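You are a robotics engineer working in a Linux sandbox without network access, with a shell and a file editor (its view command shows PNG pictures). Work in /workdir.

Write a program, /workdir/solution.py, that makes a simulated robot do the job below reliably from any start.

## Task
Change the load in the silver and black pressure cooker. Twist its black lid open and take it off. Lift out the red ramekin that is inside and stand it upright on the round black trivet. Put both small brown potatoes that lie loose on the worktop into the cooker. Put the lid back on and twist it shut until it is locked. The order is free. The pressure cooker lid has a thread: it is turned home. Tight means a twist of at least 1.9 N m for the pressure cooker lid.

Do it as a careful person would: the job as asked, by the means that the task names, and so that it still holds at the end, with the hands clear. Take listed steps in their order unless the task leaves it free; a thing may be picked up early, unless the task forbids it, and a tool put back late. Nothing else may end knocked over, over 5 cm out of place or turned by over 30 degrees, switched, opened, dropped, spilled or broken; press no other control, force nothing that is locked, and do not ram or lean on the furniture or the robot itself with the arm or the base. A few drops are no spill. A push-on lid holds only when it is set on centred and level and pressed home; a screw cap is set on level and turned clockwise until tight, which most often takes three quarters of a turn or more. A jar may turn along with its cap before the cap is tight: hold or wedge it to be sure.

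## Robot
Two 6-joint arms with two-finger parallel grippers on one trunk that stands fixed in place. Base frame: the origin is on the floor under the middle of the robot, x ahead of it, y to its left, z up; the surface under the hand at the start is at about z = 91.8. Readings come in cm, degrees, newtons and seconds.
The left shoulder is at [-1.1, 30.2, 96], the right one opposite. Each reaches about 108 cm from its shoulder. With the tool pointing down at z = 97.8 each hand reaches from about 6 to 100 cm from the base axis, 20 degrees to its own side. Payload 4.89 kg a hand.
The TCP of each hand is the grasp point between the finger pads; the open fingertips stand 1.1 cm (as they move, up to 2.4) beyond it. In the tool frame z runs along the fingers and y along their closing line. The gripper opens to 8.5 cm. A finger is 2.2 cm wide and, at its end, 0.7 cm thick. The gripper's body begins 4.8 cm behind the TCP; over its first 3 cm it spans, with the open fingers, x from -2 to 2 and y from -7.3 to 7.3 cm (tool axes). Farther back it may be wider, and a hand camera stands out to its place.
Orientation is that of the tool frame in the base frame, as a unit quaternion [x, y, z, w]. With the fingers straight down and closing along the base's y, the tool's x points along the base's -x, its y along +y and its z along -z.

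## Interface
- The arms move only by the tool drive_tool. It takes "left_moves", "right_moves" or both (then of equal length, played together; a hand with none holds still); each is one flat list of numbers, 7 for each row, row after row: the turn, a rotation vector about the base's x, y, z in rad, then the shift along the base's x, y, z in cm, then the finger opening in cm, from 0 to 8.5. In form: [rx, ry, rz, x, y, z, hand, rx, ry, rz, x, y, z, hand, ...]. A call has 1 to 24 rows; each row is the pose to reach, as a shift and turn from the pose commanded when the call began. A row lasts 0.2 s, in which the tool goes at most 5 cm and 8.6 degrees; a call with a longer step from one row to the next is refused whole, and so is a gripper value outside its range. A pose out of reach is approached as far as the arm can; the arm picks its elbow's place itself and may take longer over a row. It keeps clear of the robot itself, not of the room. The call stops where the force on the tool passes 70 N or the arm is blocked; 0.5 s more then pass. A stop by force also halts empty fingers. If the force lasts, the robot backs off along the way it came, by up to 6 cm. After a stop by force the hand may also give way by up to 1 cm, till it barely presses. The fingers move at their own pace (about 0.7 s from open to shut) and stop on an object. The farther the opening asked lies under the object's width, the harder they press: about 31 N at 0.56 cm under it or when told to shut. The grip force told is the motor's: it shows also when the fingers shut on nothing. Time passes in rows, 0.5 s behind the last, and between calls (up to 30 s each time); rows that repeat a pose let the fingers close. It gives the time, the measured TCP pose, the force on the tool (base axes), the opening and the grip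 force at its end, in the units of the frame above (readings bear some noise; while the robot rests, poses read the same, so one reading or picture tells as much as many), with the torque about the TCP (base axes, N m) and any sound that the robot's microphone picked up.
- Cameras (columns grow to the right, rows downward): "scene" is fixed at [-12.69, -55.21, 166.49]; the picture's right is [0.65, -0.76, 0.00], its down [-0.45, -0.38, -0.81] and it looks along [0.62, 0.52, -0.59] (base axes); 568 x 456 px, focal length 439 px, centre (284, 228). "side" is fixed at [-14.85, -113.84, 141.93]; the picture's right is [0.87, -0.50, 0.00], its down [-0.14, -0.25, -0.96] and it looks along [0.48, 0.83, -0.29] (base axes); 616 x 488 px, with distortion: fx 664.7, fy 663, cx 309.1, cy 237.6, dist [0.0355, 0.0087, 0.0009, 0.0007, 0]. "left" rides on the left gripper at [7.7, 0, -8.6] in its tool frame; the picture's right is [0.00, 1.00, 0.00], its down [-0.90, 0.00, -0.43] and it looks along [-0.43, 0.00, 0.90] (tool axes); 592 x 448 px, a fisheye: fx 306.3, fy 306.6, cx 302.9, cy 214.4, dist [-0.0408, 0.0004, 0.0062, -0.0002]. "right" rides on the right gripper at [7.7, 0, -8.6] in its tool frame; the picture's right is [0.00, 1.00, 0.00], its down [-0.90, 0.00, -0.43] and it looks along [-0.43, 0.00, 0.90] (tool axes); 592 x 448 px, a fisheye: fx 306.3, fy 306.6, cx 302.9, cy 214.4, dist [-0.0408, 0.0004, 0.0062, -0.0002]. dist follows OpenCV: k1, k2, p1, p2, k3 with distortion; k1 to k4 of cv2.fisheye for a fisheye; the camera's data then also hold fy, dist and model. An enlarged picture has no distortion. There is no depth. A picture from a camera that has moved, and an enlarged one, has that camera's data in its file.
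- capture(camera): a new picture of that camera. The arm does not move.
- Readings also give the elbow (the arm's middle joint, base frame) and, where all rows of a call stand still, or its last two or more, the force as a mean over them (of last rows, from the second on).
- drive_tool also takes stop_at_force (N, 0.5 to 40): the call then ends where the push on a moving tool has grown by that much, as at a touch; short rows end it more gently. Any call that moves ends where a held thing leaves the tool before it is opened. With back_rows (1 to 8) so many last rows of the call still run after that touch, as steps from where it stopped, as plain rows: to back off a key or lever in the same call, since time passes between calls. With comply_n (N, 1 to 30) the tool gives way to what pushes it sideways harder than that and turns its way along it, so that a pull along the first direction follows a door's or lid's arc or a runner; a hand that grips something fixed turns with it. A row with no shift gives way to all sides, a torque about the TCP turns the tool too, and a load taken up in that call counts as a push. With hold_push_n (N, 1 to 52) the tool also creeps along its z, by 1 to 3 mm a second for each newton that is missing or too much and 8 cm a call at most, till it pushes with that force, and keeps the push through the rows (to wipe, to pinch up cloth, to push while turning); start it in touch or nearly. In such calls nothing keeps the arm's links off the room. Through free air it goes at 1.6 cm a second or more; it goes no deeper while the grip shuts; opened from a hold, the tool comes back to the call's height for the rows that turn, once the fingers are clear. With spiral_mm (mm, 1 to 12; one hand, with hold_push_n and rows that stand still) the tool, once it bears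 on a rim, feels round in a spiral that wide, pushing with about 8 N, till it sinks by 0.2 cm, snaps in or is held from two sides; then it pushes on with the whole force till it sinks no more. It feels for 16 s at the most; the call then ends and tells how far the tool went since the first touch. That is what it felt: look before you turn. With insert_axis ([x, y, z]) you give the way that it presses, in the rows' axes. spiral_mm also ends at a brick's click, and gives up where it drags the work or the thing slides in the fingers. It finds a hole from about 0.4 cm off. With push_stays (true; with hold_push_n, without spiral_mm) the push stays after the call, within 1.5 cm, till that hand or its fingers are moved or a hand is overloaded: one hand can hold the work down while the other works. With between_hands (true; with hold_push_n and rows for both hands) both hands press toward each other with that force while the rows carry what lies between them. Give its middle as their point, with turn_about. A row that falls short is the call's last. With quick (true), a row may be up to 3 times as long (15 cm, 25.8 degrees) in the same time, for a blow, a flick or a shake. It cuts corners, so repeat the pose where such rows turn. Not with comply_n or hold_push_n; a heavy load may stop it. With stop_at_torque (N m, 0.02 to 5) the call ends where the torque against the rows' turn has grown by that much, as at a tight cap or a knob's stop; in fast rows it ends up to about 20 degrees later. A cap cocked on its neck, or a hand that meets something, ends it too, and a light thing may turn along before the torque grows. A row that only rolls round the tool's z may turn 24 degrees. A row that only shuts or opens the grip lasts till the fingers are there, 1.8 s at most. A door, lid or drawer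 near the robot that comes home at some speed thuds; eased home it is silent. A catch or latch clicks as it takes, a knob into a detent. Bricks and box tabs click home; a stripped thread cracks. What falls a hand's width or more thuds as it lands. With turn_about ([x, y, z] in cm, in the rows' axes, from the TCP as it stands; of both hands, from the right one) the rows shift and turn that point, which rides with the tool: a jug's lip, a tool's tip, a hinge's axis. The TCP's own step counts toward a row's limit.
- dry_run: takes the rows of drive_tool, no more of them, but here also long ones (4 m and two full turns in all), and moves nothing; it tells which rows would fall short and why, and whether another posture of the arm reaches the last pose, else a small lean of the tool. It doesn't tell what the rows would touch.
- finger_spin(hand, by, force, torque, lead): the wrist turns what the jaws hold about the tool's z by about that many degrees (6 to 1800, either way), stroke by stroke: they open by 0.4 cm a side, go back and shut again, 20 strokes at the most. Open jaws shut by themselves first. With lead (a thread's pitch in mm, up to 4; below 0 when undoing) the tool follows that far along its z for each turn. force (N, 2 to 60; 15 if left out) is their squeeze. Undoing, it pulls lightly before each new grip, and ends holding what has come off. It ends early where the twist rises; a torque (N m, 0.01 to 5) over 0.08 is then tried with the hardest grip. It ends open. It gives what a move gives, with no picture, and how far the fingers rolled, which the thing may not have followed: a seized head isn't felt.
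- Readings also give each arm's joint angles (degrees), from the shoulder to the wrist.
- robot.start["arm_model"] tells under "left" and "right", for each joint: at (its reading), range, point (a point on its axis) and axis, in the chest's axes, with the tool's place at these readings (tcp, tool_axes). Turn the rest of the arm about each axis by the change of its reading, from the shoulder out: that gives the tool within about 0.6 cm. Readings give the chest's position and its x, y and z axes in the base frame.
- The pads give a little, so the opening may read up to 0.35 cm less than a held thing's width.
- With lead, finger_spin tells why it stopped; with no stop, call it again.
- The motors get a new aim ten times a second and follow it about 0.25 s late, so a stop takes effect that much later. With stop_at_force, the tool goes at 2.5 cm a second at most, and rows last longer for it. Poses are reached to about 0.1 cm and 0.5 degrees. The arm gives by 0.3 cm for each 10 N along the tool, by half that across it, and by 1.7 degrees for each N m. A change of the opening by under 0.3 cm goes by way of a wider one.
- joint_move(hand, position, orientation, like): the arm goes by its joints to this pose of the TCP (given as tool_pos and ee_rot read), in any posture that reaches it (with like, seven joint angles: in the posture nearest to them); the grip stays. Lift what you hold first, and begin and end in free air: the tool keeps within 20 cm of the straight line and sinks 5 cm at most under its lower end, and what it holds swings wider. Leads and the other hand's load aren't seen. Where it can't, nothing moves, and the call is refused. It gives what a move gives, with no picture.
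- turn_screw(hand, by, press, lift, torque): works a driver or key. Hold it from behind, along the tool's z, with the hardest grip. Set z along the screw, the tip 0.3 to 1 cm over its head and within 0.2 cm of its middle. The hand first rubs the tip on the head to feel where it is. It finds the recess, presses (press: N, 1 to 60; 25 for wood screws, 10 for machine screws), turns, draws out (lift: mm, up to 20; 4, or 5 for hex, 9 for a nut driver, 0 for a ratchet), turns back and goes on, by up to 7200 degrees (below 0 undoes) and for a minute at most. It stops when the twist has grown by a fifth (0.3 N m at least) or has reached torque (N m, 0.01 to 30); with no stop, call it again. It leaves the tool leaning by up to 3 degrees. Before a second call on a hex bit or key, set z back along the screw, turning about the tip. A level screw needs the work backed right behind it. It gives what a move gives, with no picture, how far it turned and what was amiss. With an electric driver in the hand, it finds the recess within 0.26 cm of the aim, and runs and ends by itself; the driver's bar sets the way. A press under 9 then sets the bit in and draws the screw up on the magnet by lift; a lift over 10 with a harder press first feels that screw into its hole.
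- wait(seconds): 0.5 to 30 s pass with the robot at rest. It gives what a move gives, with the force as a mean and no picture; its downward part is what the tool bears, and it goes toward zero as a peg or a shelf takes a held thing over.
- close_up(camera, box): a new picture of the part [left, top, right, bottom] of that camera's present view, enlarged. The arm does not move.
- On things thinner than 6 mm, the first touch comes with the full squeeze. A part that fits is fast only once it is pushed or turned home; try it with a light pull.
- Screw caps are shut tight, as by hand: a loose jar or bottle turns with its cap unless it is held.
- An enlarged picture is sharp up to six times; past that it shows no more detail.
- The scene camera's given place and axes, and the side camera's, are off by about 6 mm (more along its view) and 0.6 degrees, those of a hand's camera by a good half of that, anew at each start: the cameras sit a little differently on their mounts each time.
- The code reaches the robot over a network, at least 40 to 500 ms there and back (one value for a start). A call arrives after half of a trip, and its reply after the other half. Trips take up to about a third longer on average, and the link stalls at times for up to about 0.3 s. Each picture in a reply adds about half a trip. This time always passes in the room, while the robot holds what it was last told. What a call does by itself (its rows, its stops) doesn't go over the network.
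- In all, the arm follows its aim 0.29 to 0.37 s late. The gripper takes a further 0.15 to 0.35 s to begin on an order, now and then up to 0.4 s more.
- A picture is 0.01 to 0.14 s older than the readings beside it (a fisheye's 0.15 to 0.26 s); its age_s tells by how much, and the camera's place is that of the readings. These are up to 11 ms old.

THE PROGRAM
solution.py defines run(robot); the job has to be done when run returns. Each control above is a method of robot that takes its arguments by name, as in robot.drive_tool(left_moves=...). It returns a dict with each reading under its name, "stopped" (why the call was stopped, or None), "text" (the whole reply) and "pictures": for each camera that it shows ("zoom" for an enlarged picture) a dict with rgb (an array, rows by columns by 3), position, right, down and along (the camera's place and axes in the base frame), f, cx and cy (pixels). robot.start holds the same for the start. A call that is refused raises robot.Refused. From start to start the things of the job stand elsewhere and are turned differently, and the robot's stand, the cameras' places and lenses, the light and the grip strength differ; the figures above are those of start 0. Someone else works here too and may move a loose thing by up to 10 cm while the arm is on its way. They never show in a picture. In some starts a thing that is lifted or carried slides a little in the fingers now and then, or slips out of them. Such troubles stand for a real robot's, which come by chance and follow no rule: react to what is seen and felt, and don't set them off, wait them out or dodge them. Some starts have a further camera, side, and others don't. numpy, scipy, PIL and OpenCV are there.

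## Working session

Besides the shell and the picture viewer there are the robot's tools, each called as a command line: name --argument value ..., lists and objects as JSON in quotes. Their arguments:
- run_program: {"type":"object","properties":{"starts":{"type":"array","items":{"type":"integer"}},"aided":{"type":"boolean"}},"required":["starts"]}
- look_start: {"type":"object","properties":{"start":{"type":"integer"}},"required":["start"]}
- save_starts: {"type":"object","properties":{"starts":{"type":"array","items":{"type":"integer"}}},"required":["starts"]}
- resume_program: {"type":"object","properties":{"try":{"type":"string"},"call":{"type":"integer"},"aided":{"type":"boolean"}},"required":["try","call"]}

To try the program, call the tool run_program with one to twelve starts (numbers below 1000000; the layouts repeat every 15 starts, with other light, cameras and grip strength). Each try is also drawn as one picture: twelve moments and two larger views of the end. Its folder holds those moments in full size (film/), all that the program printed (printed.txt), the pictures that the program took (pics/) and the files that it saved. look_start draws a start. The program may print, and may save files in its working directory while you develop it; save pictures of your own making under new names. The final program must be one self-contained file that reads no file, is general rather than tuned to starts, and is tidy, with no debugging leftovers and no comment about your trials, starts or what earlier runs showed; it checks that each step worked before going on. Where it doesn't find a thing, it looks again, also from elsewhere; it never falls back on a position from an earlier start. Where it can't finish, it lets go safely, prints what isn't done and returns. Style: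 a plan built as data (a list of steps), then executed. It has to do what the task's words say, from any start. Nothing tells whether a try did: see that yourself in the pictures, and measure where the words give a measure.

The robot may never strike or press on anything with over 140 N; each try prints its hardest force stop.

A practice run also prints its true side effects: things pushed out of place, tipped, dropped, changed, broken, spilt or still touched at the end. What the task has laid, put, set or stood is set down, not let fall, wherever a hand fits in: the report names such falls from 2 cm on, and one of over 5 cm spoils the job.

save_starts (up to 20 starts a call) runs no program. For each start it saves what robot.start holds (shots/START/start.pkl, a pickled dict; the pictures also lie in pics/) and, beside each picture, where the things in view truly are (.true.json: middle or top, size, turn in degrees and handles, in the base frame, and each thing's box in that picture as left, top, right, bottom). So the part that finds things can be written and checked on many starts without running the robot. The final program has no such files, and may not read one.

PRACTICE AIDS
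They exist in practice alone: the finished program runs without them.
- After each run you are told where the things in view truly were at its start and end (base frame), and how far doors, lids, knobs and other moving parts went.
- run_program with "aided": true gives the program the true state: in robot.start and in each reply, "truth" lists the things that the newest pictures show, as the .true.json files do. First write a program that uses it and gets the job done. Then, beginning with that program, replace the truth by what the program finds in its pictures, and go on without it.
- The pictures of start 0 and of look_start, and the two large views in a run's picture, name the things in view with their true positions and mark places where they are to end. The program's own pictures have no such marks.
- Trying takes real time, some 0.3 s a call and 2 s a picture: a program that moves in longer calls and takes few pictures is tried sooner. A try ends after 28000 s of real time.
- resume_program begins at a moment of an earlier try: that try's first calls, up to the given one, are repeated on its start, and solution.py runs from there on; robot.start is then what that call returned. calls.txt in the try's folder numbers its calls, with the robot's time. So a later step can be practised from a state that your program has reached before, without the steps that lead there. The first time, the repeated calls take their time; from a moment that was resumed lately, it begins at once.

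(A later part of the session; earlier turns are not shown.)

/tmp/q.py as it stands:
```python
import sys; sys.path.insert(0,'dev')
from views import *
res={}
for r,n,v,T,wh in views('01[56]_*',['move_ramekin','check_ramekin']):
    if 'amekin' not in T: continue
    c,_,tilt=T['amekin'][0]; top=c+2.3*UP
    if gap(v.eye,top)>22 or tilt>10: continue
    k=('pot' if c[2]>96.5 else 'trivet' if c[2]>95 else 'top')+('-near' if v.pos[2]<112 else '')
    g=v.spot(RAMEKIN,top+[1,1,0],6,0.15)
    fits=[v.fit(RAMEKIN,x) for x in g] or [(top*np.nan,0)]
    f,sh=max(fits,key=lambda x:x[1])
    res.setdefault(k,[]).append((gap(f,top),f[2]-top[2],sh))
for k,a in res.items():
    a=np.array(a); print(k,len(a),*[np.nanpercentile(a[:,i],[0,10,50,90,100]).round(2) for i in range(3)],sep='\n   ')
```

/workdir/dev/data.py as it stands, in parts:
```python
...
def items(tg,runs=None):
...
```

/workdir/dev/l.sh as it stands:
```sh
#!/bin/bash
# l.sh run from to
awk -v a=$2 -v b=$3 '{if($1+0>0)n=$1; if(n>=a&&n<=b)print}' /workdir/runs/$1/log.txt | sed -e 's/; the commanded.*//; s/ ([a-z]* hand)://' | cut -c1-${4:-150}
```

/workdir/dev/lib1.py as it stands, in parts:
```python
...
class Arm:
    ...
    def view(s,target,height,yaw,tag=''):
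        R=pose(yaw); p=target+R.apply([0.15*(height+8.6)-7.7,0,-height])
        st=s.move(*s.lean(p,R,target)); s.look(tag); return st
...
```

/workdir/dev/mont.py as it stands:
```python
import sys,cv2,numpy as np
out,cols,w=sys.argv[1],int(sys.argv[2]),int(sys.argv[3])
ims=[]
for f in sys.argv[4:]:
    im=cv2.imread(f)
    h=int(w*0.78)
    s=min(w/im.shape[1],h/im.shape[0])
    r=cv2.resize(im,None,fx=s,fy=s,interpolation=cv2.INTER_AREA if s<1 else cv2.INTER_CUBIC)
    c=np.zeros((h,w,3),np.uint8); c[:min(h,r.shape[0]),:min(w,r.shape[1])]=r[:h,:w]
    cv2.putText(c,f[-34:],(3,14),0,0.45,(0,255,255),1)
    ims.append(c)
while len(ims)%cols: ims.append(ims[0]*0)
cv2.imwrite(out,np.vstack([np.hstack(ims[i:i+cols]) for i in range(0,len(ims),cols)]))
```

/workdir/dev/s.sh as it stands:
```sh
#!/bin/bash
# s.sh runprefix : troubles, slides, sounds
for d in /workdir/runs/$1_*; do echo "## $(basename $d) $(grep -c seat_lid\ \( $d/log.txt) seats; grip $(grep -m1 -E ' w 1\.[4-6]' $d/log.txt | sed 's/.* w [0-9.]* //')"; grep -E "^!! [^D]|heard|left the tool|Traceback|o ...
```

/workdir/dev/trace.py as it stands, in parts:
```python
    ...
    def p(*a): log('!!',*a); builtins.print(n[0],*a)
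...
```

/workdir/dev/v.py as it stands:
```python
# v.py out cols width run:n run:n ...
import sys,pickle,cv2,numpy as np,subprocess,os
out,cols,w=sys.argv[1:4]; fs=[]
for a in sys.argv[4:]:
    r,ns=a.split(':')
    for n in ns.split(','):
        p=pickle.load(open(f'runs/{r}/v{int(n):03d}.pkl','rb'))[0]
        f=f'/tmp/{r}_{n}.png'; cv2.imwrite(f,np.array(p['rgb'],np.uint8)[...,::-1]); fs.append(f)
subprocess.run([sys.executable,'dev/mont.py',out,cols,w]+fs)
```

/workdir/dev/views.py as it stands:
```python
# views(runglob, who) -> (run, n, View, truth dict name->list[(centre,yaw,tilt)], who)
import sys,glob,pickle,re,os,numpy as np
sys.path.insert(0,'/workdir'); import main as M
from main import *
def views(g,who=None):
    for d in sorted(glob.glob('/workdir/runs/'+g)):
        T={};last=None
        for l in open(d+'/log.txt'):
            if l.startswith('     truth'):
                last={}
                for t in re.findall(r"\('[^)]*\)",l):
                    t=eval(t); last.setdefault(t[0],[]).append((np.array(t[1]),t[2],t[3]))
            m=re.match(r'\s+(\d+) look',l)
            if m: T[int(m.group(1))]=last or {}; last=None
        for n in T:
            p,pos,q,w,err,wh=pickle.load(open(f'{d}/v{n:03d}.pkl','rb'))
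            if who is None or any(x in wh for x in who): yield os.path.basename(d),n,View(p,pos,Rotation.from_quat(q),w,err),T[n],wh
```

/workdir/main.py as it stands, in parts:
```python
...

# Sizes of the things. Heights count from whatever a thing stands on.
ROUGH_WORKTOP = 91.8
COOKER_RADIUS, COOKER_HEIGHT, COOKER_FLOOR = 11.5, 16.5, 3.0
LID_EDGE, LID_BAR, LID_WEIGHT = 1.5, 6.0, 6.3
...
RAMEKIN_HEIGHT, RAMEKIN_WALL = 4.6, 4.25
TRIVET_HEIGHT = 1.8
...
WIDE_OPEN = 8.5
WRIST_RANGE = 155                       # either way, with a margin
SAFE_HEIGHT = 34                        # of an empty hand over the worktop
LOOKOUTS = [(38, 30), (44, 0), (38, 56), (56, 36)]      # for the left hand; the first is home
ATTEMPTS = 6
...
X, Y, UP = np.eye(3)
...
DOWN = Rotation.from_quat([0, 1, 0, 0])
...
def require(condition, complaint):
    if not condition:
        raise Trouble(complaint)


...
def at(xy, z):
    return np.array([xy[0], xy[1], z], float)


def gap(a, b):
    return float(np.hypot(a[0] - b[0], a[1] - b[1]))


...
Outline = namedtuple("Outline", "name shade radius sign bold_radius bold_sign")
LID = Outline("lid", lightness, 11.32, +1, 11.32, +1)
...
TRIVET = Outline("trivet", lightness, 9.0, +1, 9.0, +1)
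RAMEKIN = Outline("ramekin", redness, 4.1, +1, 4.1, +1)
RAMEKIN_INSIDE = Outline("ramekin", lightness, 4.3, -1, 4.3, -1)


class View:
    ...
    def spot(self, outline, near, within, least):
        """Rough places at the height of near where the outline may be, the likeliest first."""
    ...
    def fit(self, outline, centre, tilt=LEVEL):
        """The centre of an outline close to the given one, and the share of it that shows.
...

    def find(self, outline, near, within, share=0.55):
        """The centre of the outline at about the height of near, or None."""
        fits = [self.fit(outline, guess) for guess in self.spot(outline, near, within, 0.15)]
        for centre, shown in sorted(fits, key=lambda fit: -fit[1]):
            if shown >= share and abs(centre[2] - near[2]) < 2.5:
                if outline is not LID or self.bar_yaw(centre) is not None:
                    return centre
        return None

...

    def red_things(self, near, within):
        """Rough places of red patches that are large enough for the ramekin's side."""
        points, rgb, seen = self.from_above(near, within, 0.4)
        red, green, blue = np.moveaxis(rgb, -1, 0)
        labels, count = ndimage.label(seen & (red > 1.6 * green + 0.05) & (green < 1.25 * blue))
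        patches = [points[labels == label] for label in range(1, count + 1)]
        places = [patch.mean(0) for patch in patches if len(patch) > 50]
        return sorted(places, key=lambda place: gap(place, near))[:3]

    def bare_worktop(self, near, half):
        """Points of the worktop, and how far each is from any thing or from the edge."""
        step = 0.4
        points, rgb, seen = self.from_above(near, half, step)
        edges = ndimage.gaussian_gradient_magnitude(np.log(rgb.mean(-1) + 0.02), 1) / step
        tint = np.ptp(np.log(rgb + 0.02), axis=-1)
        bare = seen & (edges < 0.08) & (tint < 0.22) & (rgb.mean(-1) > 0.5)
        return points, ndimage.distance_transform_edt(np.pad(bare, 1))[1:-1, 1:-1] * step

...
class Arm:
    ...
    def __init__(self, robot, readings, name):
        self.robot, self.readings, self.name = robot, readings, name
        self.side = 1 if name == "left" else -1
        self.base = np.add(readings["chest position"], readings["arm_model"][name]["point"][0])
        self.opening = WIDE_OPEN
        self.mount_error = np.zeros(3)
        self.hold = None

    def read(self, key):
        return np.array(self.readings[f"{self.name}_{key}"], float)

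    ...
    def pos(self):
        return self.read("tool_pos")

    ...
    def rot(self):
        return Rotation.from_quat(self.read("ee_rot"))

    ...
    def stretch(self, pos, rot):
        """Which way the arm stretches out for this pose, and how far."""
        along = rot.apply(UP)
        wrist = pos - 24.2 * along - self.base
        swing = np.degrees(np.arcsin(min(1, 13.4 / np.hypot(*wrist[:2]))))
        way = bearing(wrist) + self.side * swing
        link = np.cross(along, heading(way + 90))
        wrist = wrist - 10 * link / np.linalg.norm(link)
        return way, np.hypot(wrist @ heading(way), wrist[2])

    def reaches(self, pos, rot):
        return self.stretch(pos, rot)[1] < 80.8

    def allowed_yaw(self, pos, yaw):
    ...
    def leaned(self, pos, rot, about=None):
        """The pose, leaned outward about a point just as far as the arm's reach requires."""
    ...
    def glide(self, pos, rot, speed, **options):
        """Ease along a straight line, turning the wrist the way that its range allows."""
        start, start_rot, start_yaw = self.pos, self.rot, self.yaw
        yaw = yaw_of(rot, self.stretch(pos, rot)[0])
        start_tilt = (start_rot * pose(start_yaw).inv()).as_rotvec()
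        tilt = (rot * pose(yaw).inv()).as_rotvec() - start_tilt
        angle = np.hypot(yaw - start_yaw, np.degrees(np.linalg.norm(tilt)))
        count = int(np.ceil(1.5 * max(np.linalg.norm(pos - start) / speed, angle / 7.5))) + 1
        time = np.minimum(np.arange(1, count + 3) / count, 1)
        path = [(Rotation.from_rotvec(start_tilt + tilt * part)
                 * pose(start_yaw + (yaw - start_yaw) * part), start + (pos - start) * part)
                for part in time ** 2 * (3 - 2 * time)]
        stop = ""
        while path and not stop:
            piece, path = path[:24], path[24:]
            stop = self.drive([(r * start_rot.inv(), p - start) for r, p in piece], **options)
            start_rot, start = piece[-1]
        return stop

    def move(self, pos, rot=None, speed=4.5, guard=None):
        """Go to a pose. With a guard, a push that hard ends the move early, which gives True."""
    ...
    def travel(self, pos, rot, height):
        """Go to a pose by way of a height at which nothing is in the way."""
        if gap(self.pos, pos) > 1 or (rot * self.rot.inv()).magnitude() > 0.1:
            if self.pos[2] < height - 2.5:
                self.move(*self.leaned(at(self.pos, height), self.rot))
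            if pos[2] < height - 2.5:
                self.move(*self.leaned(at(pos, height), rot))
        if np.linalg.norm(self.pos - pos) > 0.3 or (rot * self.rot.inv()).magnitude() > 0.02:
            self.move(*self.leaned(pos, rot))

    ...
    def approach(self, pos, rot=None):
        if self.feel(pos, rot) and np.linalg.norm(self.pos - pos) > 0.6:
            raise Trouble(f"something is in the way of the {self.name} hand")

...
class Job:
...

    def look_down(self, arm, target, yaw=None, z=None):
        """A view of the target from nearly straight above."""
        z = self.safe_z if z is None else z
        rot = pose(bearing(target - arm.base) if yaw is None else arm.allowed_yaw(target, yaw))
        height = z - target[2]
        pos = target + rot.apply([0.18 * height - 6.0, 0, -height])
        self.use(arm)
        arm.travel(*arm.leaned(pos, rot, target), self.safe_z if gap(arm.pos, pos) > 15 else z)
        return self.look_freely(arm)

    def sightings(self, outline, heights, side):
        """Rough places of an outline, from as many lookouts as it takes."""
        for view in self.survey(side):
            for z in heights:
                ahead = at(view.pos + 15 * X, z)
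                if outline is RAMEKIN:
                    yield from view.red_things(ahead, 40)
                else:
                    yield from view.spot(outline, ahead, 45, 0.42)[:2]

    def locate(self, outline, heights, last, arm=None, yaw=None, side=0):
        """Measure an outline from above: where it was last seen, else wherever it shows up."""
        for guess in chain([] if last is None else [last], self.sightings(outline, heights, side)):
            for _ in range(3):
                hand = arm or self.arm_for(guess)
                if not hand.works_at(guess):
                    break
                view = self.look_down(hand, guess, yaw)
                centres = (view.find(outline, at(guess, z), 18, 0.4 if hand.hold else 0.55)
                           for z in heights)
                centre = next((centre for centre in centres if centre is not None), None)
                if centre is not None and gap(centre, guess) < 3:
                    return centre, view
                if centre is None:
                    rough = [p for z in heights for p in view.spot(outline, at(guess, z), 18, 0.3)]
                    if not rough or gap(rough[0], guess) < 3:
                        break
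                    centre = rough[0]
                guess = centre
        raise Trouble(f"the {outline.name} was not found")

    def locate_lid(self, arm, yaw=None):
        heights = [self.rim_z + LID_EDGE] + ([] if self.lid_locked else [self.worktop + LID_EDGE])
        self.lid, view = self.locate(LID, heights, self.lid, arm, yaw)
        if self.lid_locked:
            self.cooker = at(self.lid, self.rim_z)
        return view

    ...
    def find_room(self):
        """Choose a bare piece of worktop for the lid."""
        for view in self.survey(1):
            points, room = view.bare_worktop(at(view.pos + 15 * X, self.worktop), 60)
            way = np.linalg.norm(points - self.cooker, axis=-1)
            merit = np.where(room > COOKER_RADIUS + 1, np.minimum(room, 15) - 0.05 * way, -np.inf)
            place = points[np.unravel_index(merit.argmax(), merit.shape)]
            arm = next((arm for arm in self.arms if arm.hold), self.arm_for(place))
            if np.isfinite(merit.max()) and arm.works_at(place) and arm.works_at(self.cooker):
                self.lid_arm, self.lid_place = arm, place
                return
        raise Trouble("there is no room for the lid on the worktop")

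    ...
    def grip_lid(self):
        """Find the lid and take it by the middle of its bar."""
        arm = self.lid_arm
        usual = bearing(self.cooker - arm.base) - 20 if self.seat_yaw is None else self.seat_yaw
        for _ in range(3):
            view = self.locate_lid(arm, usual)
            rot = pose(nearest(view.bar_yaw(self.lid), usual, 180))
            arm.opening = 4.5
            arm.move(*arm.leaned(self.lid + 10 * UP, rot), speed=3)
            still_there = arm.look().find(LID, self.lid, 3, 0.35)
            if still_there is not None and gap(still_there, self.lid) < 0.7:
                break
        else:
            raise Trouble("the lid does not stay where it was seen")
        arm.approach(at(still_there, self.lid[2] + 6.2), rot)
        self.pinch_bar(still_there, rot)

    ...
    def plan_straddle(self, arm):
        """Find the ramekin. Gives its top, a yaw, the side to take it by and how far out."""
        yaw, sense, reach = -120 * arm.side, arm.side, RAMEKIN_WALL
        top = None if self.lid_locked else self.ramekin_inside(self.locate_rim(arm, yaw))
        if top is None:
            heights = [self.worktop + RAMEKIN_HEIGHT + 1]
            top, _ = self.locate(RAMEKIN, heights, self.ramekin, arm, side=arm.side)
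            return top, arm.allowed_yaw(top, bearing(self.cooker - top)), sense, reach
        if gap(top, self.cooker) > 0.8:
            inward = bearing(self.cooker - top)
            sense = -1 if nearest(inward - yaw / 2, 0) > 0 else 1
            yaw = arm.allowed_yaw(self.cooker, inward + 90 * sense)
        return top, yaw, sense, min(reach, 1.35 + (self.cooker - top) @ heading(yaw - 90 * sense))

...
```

```bash
cd /workdir && cat > /tmp/p.py <<'E'
s=open('/workdir/main.py').read()
def rep(a,b,n=1):
    global s
    assert s.count(a)==n,(s.count(a),a)
    s=s.replace(a,b)
rep('''redness, 4.1, +1, 4.1, +1)
RAMEKIN_INSIDE = Outline("ramekin", lightness, 4.3, -1, 4.3, -1)
''','''redness, RAMEKIN_WALL, +1, RAMEKIN_WALL, +1)
''')
s=s.replace('RAMEKIN_INSIDE','RAMEKIN')
rep('''ROUGH_WORKTOP = 91.8
''','')
rep('''# Sizes of the things.''','''# The furniture. The worktop's height and the distance to its front edge are measured early on.
ROUGH_WORKTOP, NEAREST_EDGE = 91.8, 36
WALL_CABINET = np.array([32.0, 24, 146])    # lower right front corner; x counts from that edge

# Sizes of the things.''')
rep('''WRIST_RANGE = 155                       # either way, with a margin
''','''WRIST_RANGE = 155                       # either way, with a margin
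WRIST_BACK, WRIST_ROOM = 24.2, 7.5      # how far it is behind the TCP; the room that it needs
''')
a=s.index('    def red_things'); b=s.index('    def bare_worktop')
s=s[:a]+s[b:]
rep('''                ahead = at(view.pos + 15 * X, z)
                if outline is RAMEKIN:
                    yield from view.red_things(ahead, 40)
                else:
                    yield from view.spot(outline, ahead, 45, 0.42)[:2]
''','''                yield from view.spot(outline, at(view.pos + 15 * X, z), 45, 0.42)[:2]
''')
rep('''    def find(self, outline, near, within, share=0.55):
        """The centre of the outline at about the height of near, or None."""
        fits = [self.fit(outline, guess) for guess in self.spot(outline, near, within, 0.15)]
        for centre, shown in sorted(fits, key=lambda fit: -fit[1]):
            if shown >= share and abs(centre[2] - near[2]) < 2.5:
''','''    def find(self, outline, near, within, share=0.55, heights=None):
        """The centre of the outline at about the height of near, or at one of heights, or None."""
        fits = [(*self.fit(outline, guess), z) for z in heights or [near[2]]
                for guess in self.spot(outline, at(near, z), within, 0.15)]
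        for centre, shown, z in sorted(fits, key=lambda fit: -fit[1]):
            if shown >= share and abs(centre[2] - z) < 2.5:
''')
rep('''                centres = (view.find(outline, at(guess, z), 18, 0.4 if hand.hold else 0.55)
                           for z in heights)
                centre = next((centre for centre in centres if centre is not None), None)
''','''                centre = view.find(outline, guess, 18, 0.4 if hand.hold else 0.55, heights)
''')
rep('''        heights = [self.rim_z + LID_EDGE] + ([] if self.lid_locked else [self.worktop + LID_EDGE])
''','''        """The lid is on the cooker or, once it is open, on the worktop or on what lies there."""
        rests = [COOKER_HEIGHT] if self.lid_locked else [0, 3, 6, COOKER_HEIGHT]
        heights = [self.worktop + rest + LID_EDGE for rest in rests]
''')
rep('''        self.mount_error = np.zeros(3)
        self.hold = None
''','''        self.mount_error = np.zeros(3)
        self.cabinet = WALL_CABINET + NEAREST_EDGE * X
        self.hold = None
''')
rep('pos - 24.2 * along','pos - WRIST_BACK * along')
rep('''    def reaches(self, pos, rot):
        return self.stretch(pos, rot)[1] < 80.8
''','''    def clears_cabinet(self, pos, rot, room=WRIST_ROOM):
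        """Whether the wrist keeps off the wall cabinet, at one place or at each of many."""
        return (pos - rot.apply(WRIST_BACK * UP) < self.cabinet - room).any(-1)

    def reaches(self, pos, rot):
        return self.stretch(pos, rot)[1] < 80.8 and self.clears_cabinet(pos, rot)
''')
rep('''        stop = ""
        while path''','''        require(all(self.clears_cabinet(p, r, WRIST_ROOM - 1.5) for r, p in path),
                "the wall cabinet is in the way")
        stop = ""
        while path''')
rep('''            if pos[2] < height - 2.5:
                self.move(*self.leaned(at(pos, height), rot))
''','''            if not self.clears_cabinet(np.linspace(self.pos, at(pos, height)), rot).all():
                self.move(at(self.cabinet - 2 * WRIST_ROOM, height), rot)
            if pos[2] < height - 2.5:
                self.move(*self.leaned(at(pos, height), rot))
''')
rep('''            way = np.linalg.norm(points - self.cooker, axis=-1)
            merit = np.where(room > COOKER_RADIUS + 1, np.minimum(room, 15) - 0.05 * way, -np.inf)
''','''            if room.max() < COOKER_RADIUS + 1:
                continue
            edge = max((points[..., 0] - room)[room > 8].min(), NEAREST_EDGE)
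            for arm in self.arms:
                arm.cabinet = WALL_CABINET + edge * X
                room *= arm.clears_cabinet(points + SAFE_HEIGHT * UP, DOWN, WRIST_ROOM + 1)
            way = np.linalg.norm(points - self.cooker, axis=-1)
            merit = np.where(room > COOKER_RADIUS + 1, np.minimum(room, 15) - 0.05 * way, -np.inf)
''')
rep('''        """Choose a bare piece of worktop for the lid."""''','''        """Find the worktop's front edge, and a bare piece of worktop for the lid."""''')
rep('''            arm.move(*arm.leaned(self.lid + 10 * UP, rot), speed=3)
''','''            arm.move(*arm.leaned(at(self.lid, max(self.lid[2] + 13, self.rim_z + 4)), rot))
            arm.approach(*arm.leaned(self.lid + 9 * UP, rot))
''')
open('/workdir/main.py','w').write(s)
E
./py /tmp/p.py; sed -i "s/('-near' if v.pos\[2\]<112 else '')/'-'+wh[-1]/" /tmp/q.py; ./py /tmp/q.py; cat > /tmp/q2.py <<'E'
import sys; sys.path.insert(0,'dev')
from views import *
import time
for r,n,v,T,wh in views('016_start9',['survey']):
    if n>80 and n<100: t=time.time(); print(n,[p.round(1) for p in v.spot(RAMEKIN,at(v.pos+15*X,97.4),45,0.42)],round(time.time()-t,1))
for r,n,v,T,wh in views('016_start[34]',['look_down']):
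    if 170<n<200 and 'er lid' in T and gap(T['er lid'][0][0],v.pos)<12: print(r,n,T['er lid'],v.find(LID,v.pos,18,0.3,[93.4,96.4,99.4,109.9]))
E
./py /tmp/q2.py
```

```text
pot-look_down
   29
   [0.02 0.06 0.11 0.16 0.19]
   [-0.08  0.03  0.18  0.35  0.45]
   [0.74 0.76 0.85 0.9  0.93]
pot-grip_ramekin
   29
   [0.01 0.04 0.1  0.2  0.23]
   [0.04 0.05 0.1  0.18 0.23]
   [0.   0.58 0.66 0.8  0.82]
trivet-look_down
   67
   [0.05 0.08 0.17 0.27 0.35]
   [-0.74 -0.46 -0.16 -0.05  0.03]
   [0.69 0.73 0.79 0.84 0.91]
pot-move_ramekin
   21
   [0.04 0.1  0.24 0.44 0.53]
   [-0.35 -0.28 -0.14  0.04  0.18]
   [0.32 0.33 0.34 0.36 0.38]
trivet-grip_ramekin
   3
   [0.05 0.05 0.05 0.08 0.08]
   [0.1  0.1  0.13 0.14 0.14]
   [0.57 0.57 0.59 0.6  0.6 ]
top-look_down
   30
   [0.2  0.22 0.38 0.69 0.77]
   [-1.5  -1.2  -0.66 -0.45 -0.37]
   [0.66 0.7  0.76 0.87 0.91]
top-survey
   10
   [0.35 0.41 0.64 0.89 0.97]
   [-1.48 -1.3  -1.05 -0.43 -0.37]
   [0.39 0.4  0.56 0.81 0.81]
88 [] 0.2
92 [] 0.1
96 [] 0.1
016_start3 180 [(array([ 59.7,  42.7, 100.8]), -55.0, 5)] [59.26653825 42.49348172 98.84304777]
016_start3 182 [(array([ 59.7,  42.7, 100.8]), -55.0, 5)] [59.27049264 42.48750622 98.74907777]
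016_start3 187 [(array([ 59.7,  42.7, 100.8]), -55.0, 5)] [59.26744268 42.46250758 98.71700068]
016_start3 192 [(array([ 59.7,  42.7, 100.8]), -55.0, 5)] [59.29865283 42.44799486 98.72385171]
016_start4 181 [(array([ 58.7,  32.5, 100.1]), -54.0, 21)] [55.41225281 33.75433174 99.54336928]
016_start4 183 [(array([ 58.7,  32.5, 100.1]), -54.0, 21)] [54.87172514 33.40099159 99.72775685]
016_start4 185 [(array([ 58.7,  32.5, 100.1]), -54.0, 21)] [56.92681789 32.4587866  95.07633005]
016_start4 187 [(array([ 58.7,  32.5, 100.1]), -54.0, 21)] [ 54.45484041  33.68140207 100.04425503]
016_start4 189 [(array([ 58.7,  32.5, 100.1]), -54.0, 21)] [ 54.6885789   34.15126442 100.52769972]
016_start4 191 [(array([ 58.7,  32.5, 100.1]), -54.0, 21)] [54.5490575  33.52533429 99.97544962]
```

```bash
cd /workdir && cat > /tmp/q2.py <<'E'
import sys; sys.path.insert(0,'dev')
from views import *
for r,n,v,T,wh in views('016_start9',['survey','look_down']):
    if n>76 and n<100: print(n,wh[-1],v.pos.round(),[(th,[tuple(p[:2].round().astype(int).tolist()) for p in v.spot(RAMEKIN,at(v.pos+15*X,97.4),45,th)]) for th in (0.15,0.22,0.3)])
for r,n,v,T,wh in views('01[56]_*',['grip_ramekin']):
    if wh[-1]=='grip_ramekin' and T['amekin'][0][2]<10:
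        top=T['amekin'][0][0]+2.3*UP
        if v.find(RAMEKIN,top,2,0.3) is None: print(r,n,top,v.pos,v.width,v.fit(RAMEKIN,top))
E
./py /tmp/q2.py
```

```text
78 look_down [ 48.  45. 126.] [(0.15, [(41, 33), (31, 32), (31, 30)]), (0.22, []), (0.3, [])]
81 look_down [ 59.   3. 126.] [(0.15, [(49, 28), (44, -14), (44, 20)]), (0.22, [(49, 28)]), (0.3, [(49, 28)])]
84 look_down [ 49.  45. 126.] [(0.15, [(41, 33), (32, 33), (57, 31)]), (0.22, []), (0.3, [])]
86 look_down [ 42.  34. 126.] [(0.15, [(27, 26), (28, 19), (40, 25)]), (0.22, [(27, 26), (28, 19), (40, 25)]), (0.3, [])]
88 survey [ 38.  30. 129.] [(0.15, [(39, 26), (39, 30), (39, 0)]), (0.22, [(39, 26), (39, 30), (39, 0)]), (0.3, [])]
90 look_down [ 62.  30. 126.] [(0.15, [(69, 36), (59, 36), (70, 31)]), (0.22, []), (0.3, [])]
92 survey [ 56.  36. 129.] [(0.15, [(48, 28), (85, -6), (85, -4)]), (0.22, [(48, 28)]), (0.3, [])]
94 look_down [ 64.  31. 126.] [(0.15, [(48, 28), (59, 36), (69, 37)]), (0.22, []), (0.3, [])]
96 survey [ 38.  56. 129.] [(0.15, [(39, 30), (49, 28), (56, 33)]), (0.22, [(39, 30), (49, 28)]), (0.3, [])]
98 look_down [ 62.  34. 126.] [(0.15, [(69, 37), (59, 36), (70, 32)]), (0.22, []), (0.3, [])]
016_start6 98 [67.7  1.9 99.4] [ 65.28   1.18 103.05] 5.42 (array([67.7,  1.9, 99.4]), 0.0)
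```

```bash
cd /workdir && cat > /tmp/q2.py <<'E'
import sys; sys.path.insert(0,'dev')
from views import *
res={}
for g in('016_start9','015_start3[2-5]'):
  for r,n,v,T,wh in views(g,['move_ramekin','check_ramekin']):
    if 'amekin' not in T or wh[-1] not in('survey','look_down') or n>130: continue
    c=T['amekin'][0][0]; top=c+2.3*UP
    if gap(v.eye,top)>30: continue
    k=('pot' if c[2]>96.5 else 'trivet' if c[2]>95 else 'top')+wh[-1]
    row=[]
    for R in(3.9,4.0,4.1,4.2):
        o=RAMEKIN._replace(bold_radius=R)
        row.append(max([0]+[th for th in np.arange(.1,.9,.05) if v.spot(o,top,1.5,th)]))
    res.setdefault(k,[]).append(row)
for k,a in res.items(): print(k,len(a),np.min(a,0).round(2),np.median(a,0).round(2))
E
./py /tmp/q2.py; dev/l.sh 016_start6 94 106 120 | grep -v truth | grep -E "find|look"; ./py dev/v.py /tmp/a.png 2 500 016_start6:98 015_start40:$(grep "look move_ramekin grip" runs/015_start40/log.txt | head -1 | awk '{print $1}')
```

```text
potlook_down 7 [0.65 0.7  0.7  0.55] [0.65 0.75 0.7  0.6 ]
toplook_down 17 [0.55 0.55 0.5  0.4 ] [0.65 0.7  0.65 0.5 ]
topsurvey 4 [0.25 0.25 0.25 0.25] [0.43 0.45 0.43 0.38]
trivetlook_down 11 [0.65 0.75 0.75 0.65] [0.7  0.75 0.75 0.7 ]
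   94 look locate look_down
   . find open cooker (65.01 -0.25 108.39) 18 0.55 -> (64.99 -0.21 108.22)  
   . find ramekin (64.99 -0.21 99.49) 6 -> (65.09 -1.25 99.52)  
   98 look move_ramekin grip_ramekin
   . find ramekin (65.09 -1.25 99.52) 2 0.30 -> (63.09 -1.43 100.62)  
   103 look locate look_down
   . find open cooker (64.99 -0.21 108.39) 18 0.55 -> (64.98 -0.20 108.20)  
   . find ramekin (64.98 -0.20 99.49) 6 -> (67.68 1.74 99.40)  
   106 look move_ramekin grip_ramekin
   . find ramekin (67.68 1.74 99.40) 2 0.30 -> (67.70 1.70 99.33)  
```

View /tmp/a.png

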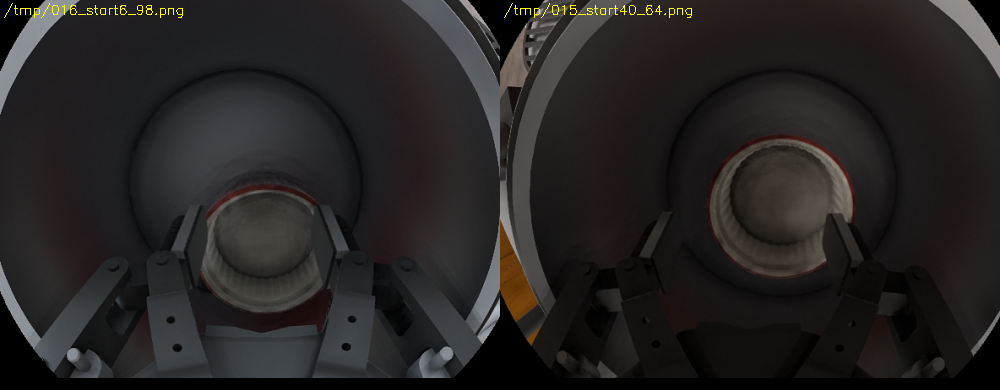

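```bash
cd /workdir && cat > /tmp/p.py <<'E'
s=open('/workdir/main.py').read()
def rep(a,b,n=1):
    global s
    assert s.count(a)==n,(s.count(a),a)
    s=s.replace(a,b)
rep('RAMEKIN_WALL, +1, RAMEKIN_WALL, +1)','RAMEKIN_WALL, +1, 4.0, +1)')
rep('''            heights = [self.worktop + RAMEKIN_HEIGHT + 1]
''','''            heights = [self.worktop + rest + RAMEKIN_HEIGHT for rest in (0, TRIVET_HEIGHT)]
''')
open('/workdir/main.py','w').write(s)
E
./py /tmp/p.py; cat > dev/faults.py <<'E'

FAULTS={3:[('lid','close_cooker','side',.3)],9:[('ramekin','move_ramekin','side',.58)]}
E
./mk f; sed -i 's/|out of reach|/|out of reach|leant|/' dev/s.sh
```

```text
(no output)
```

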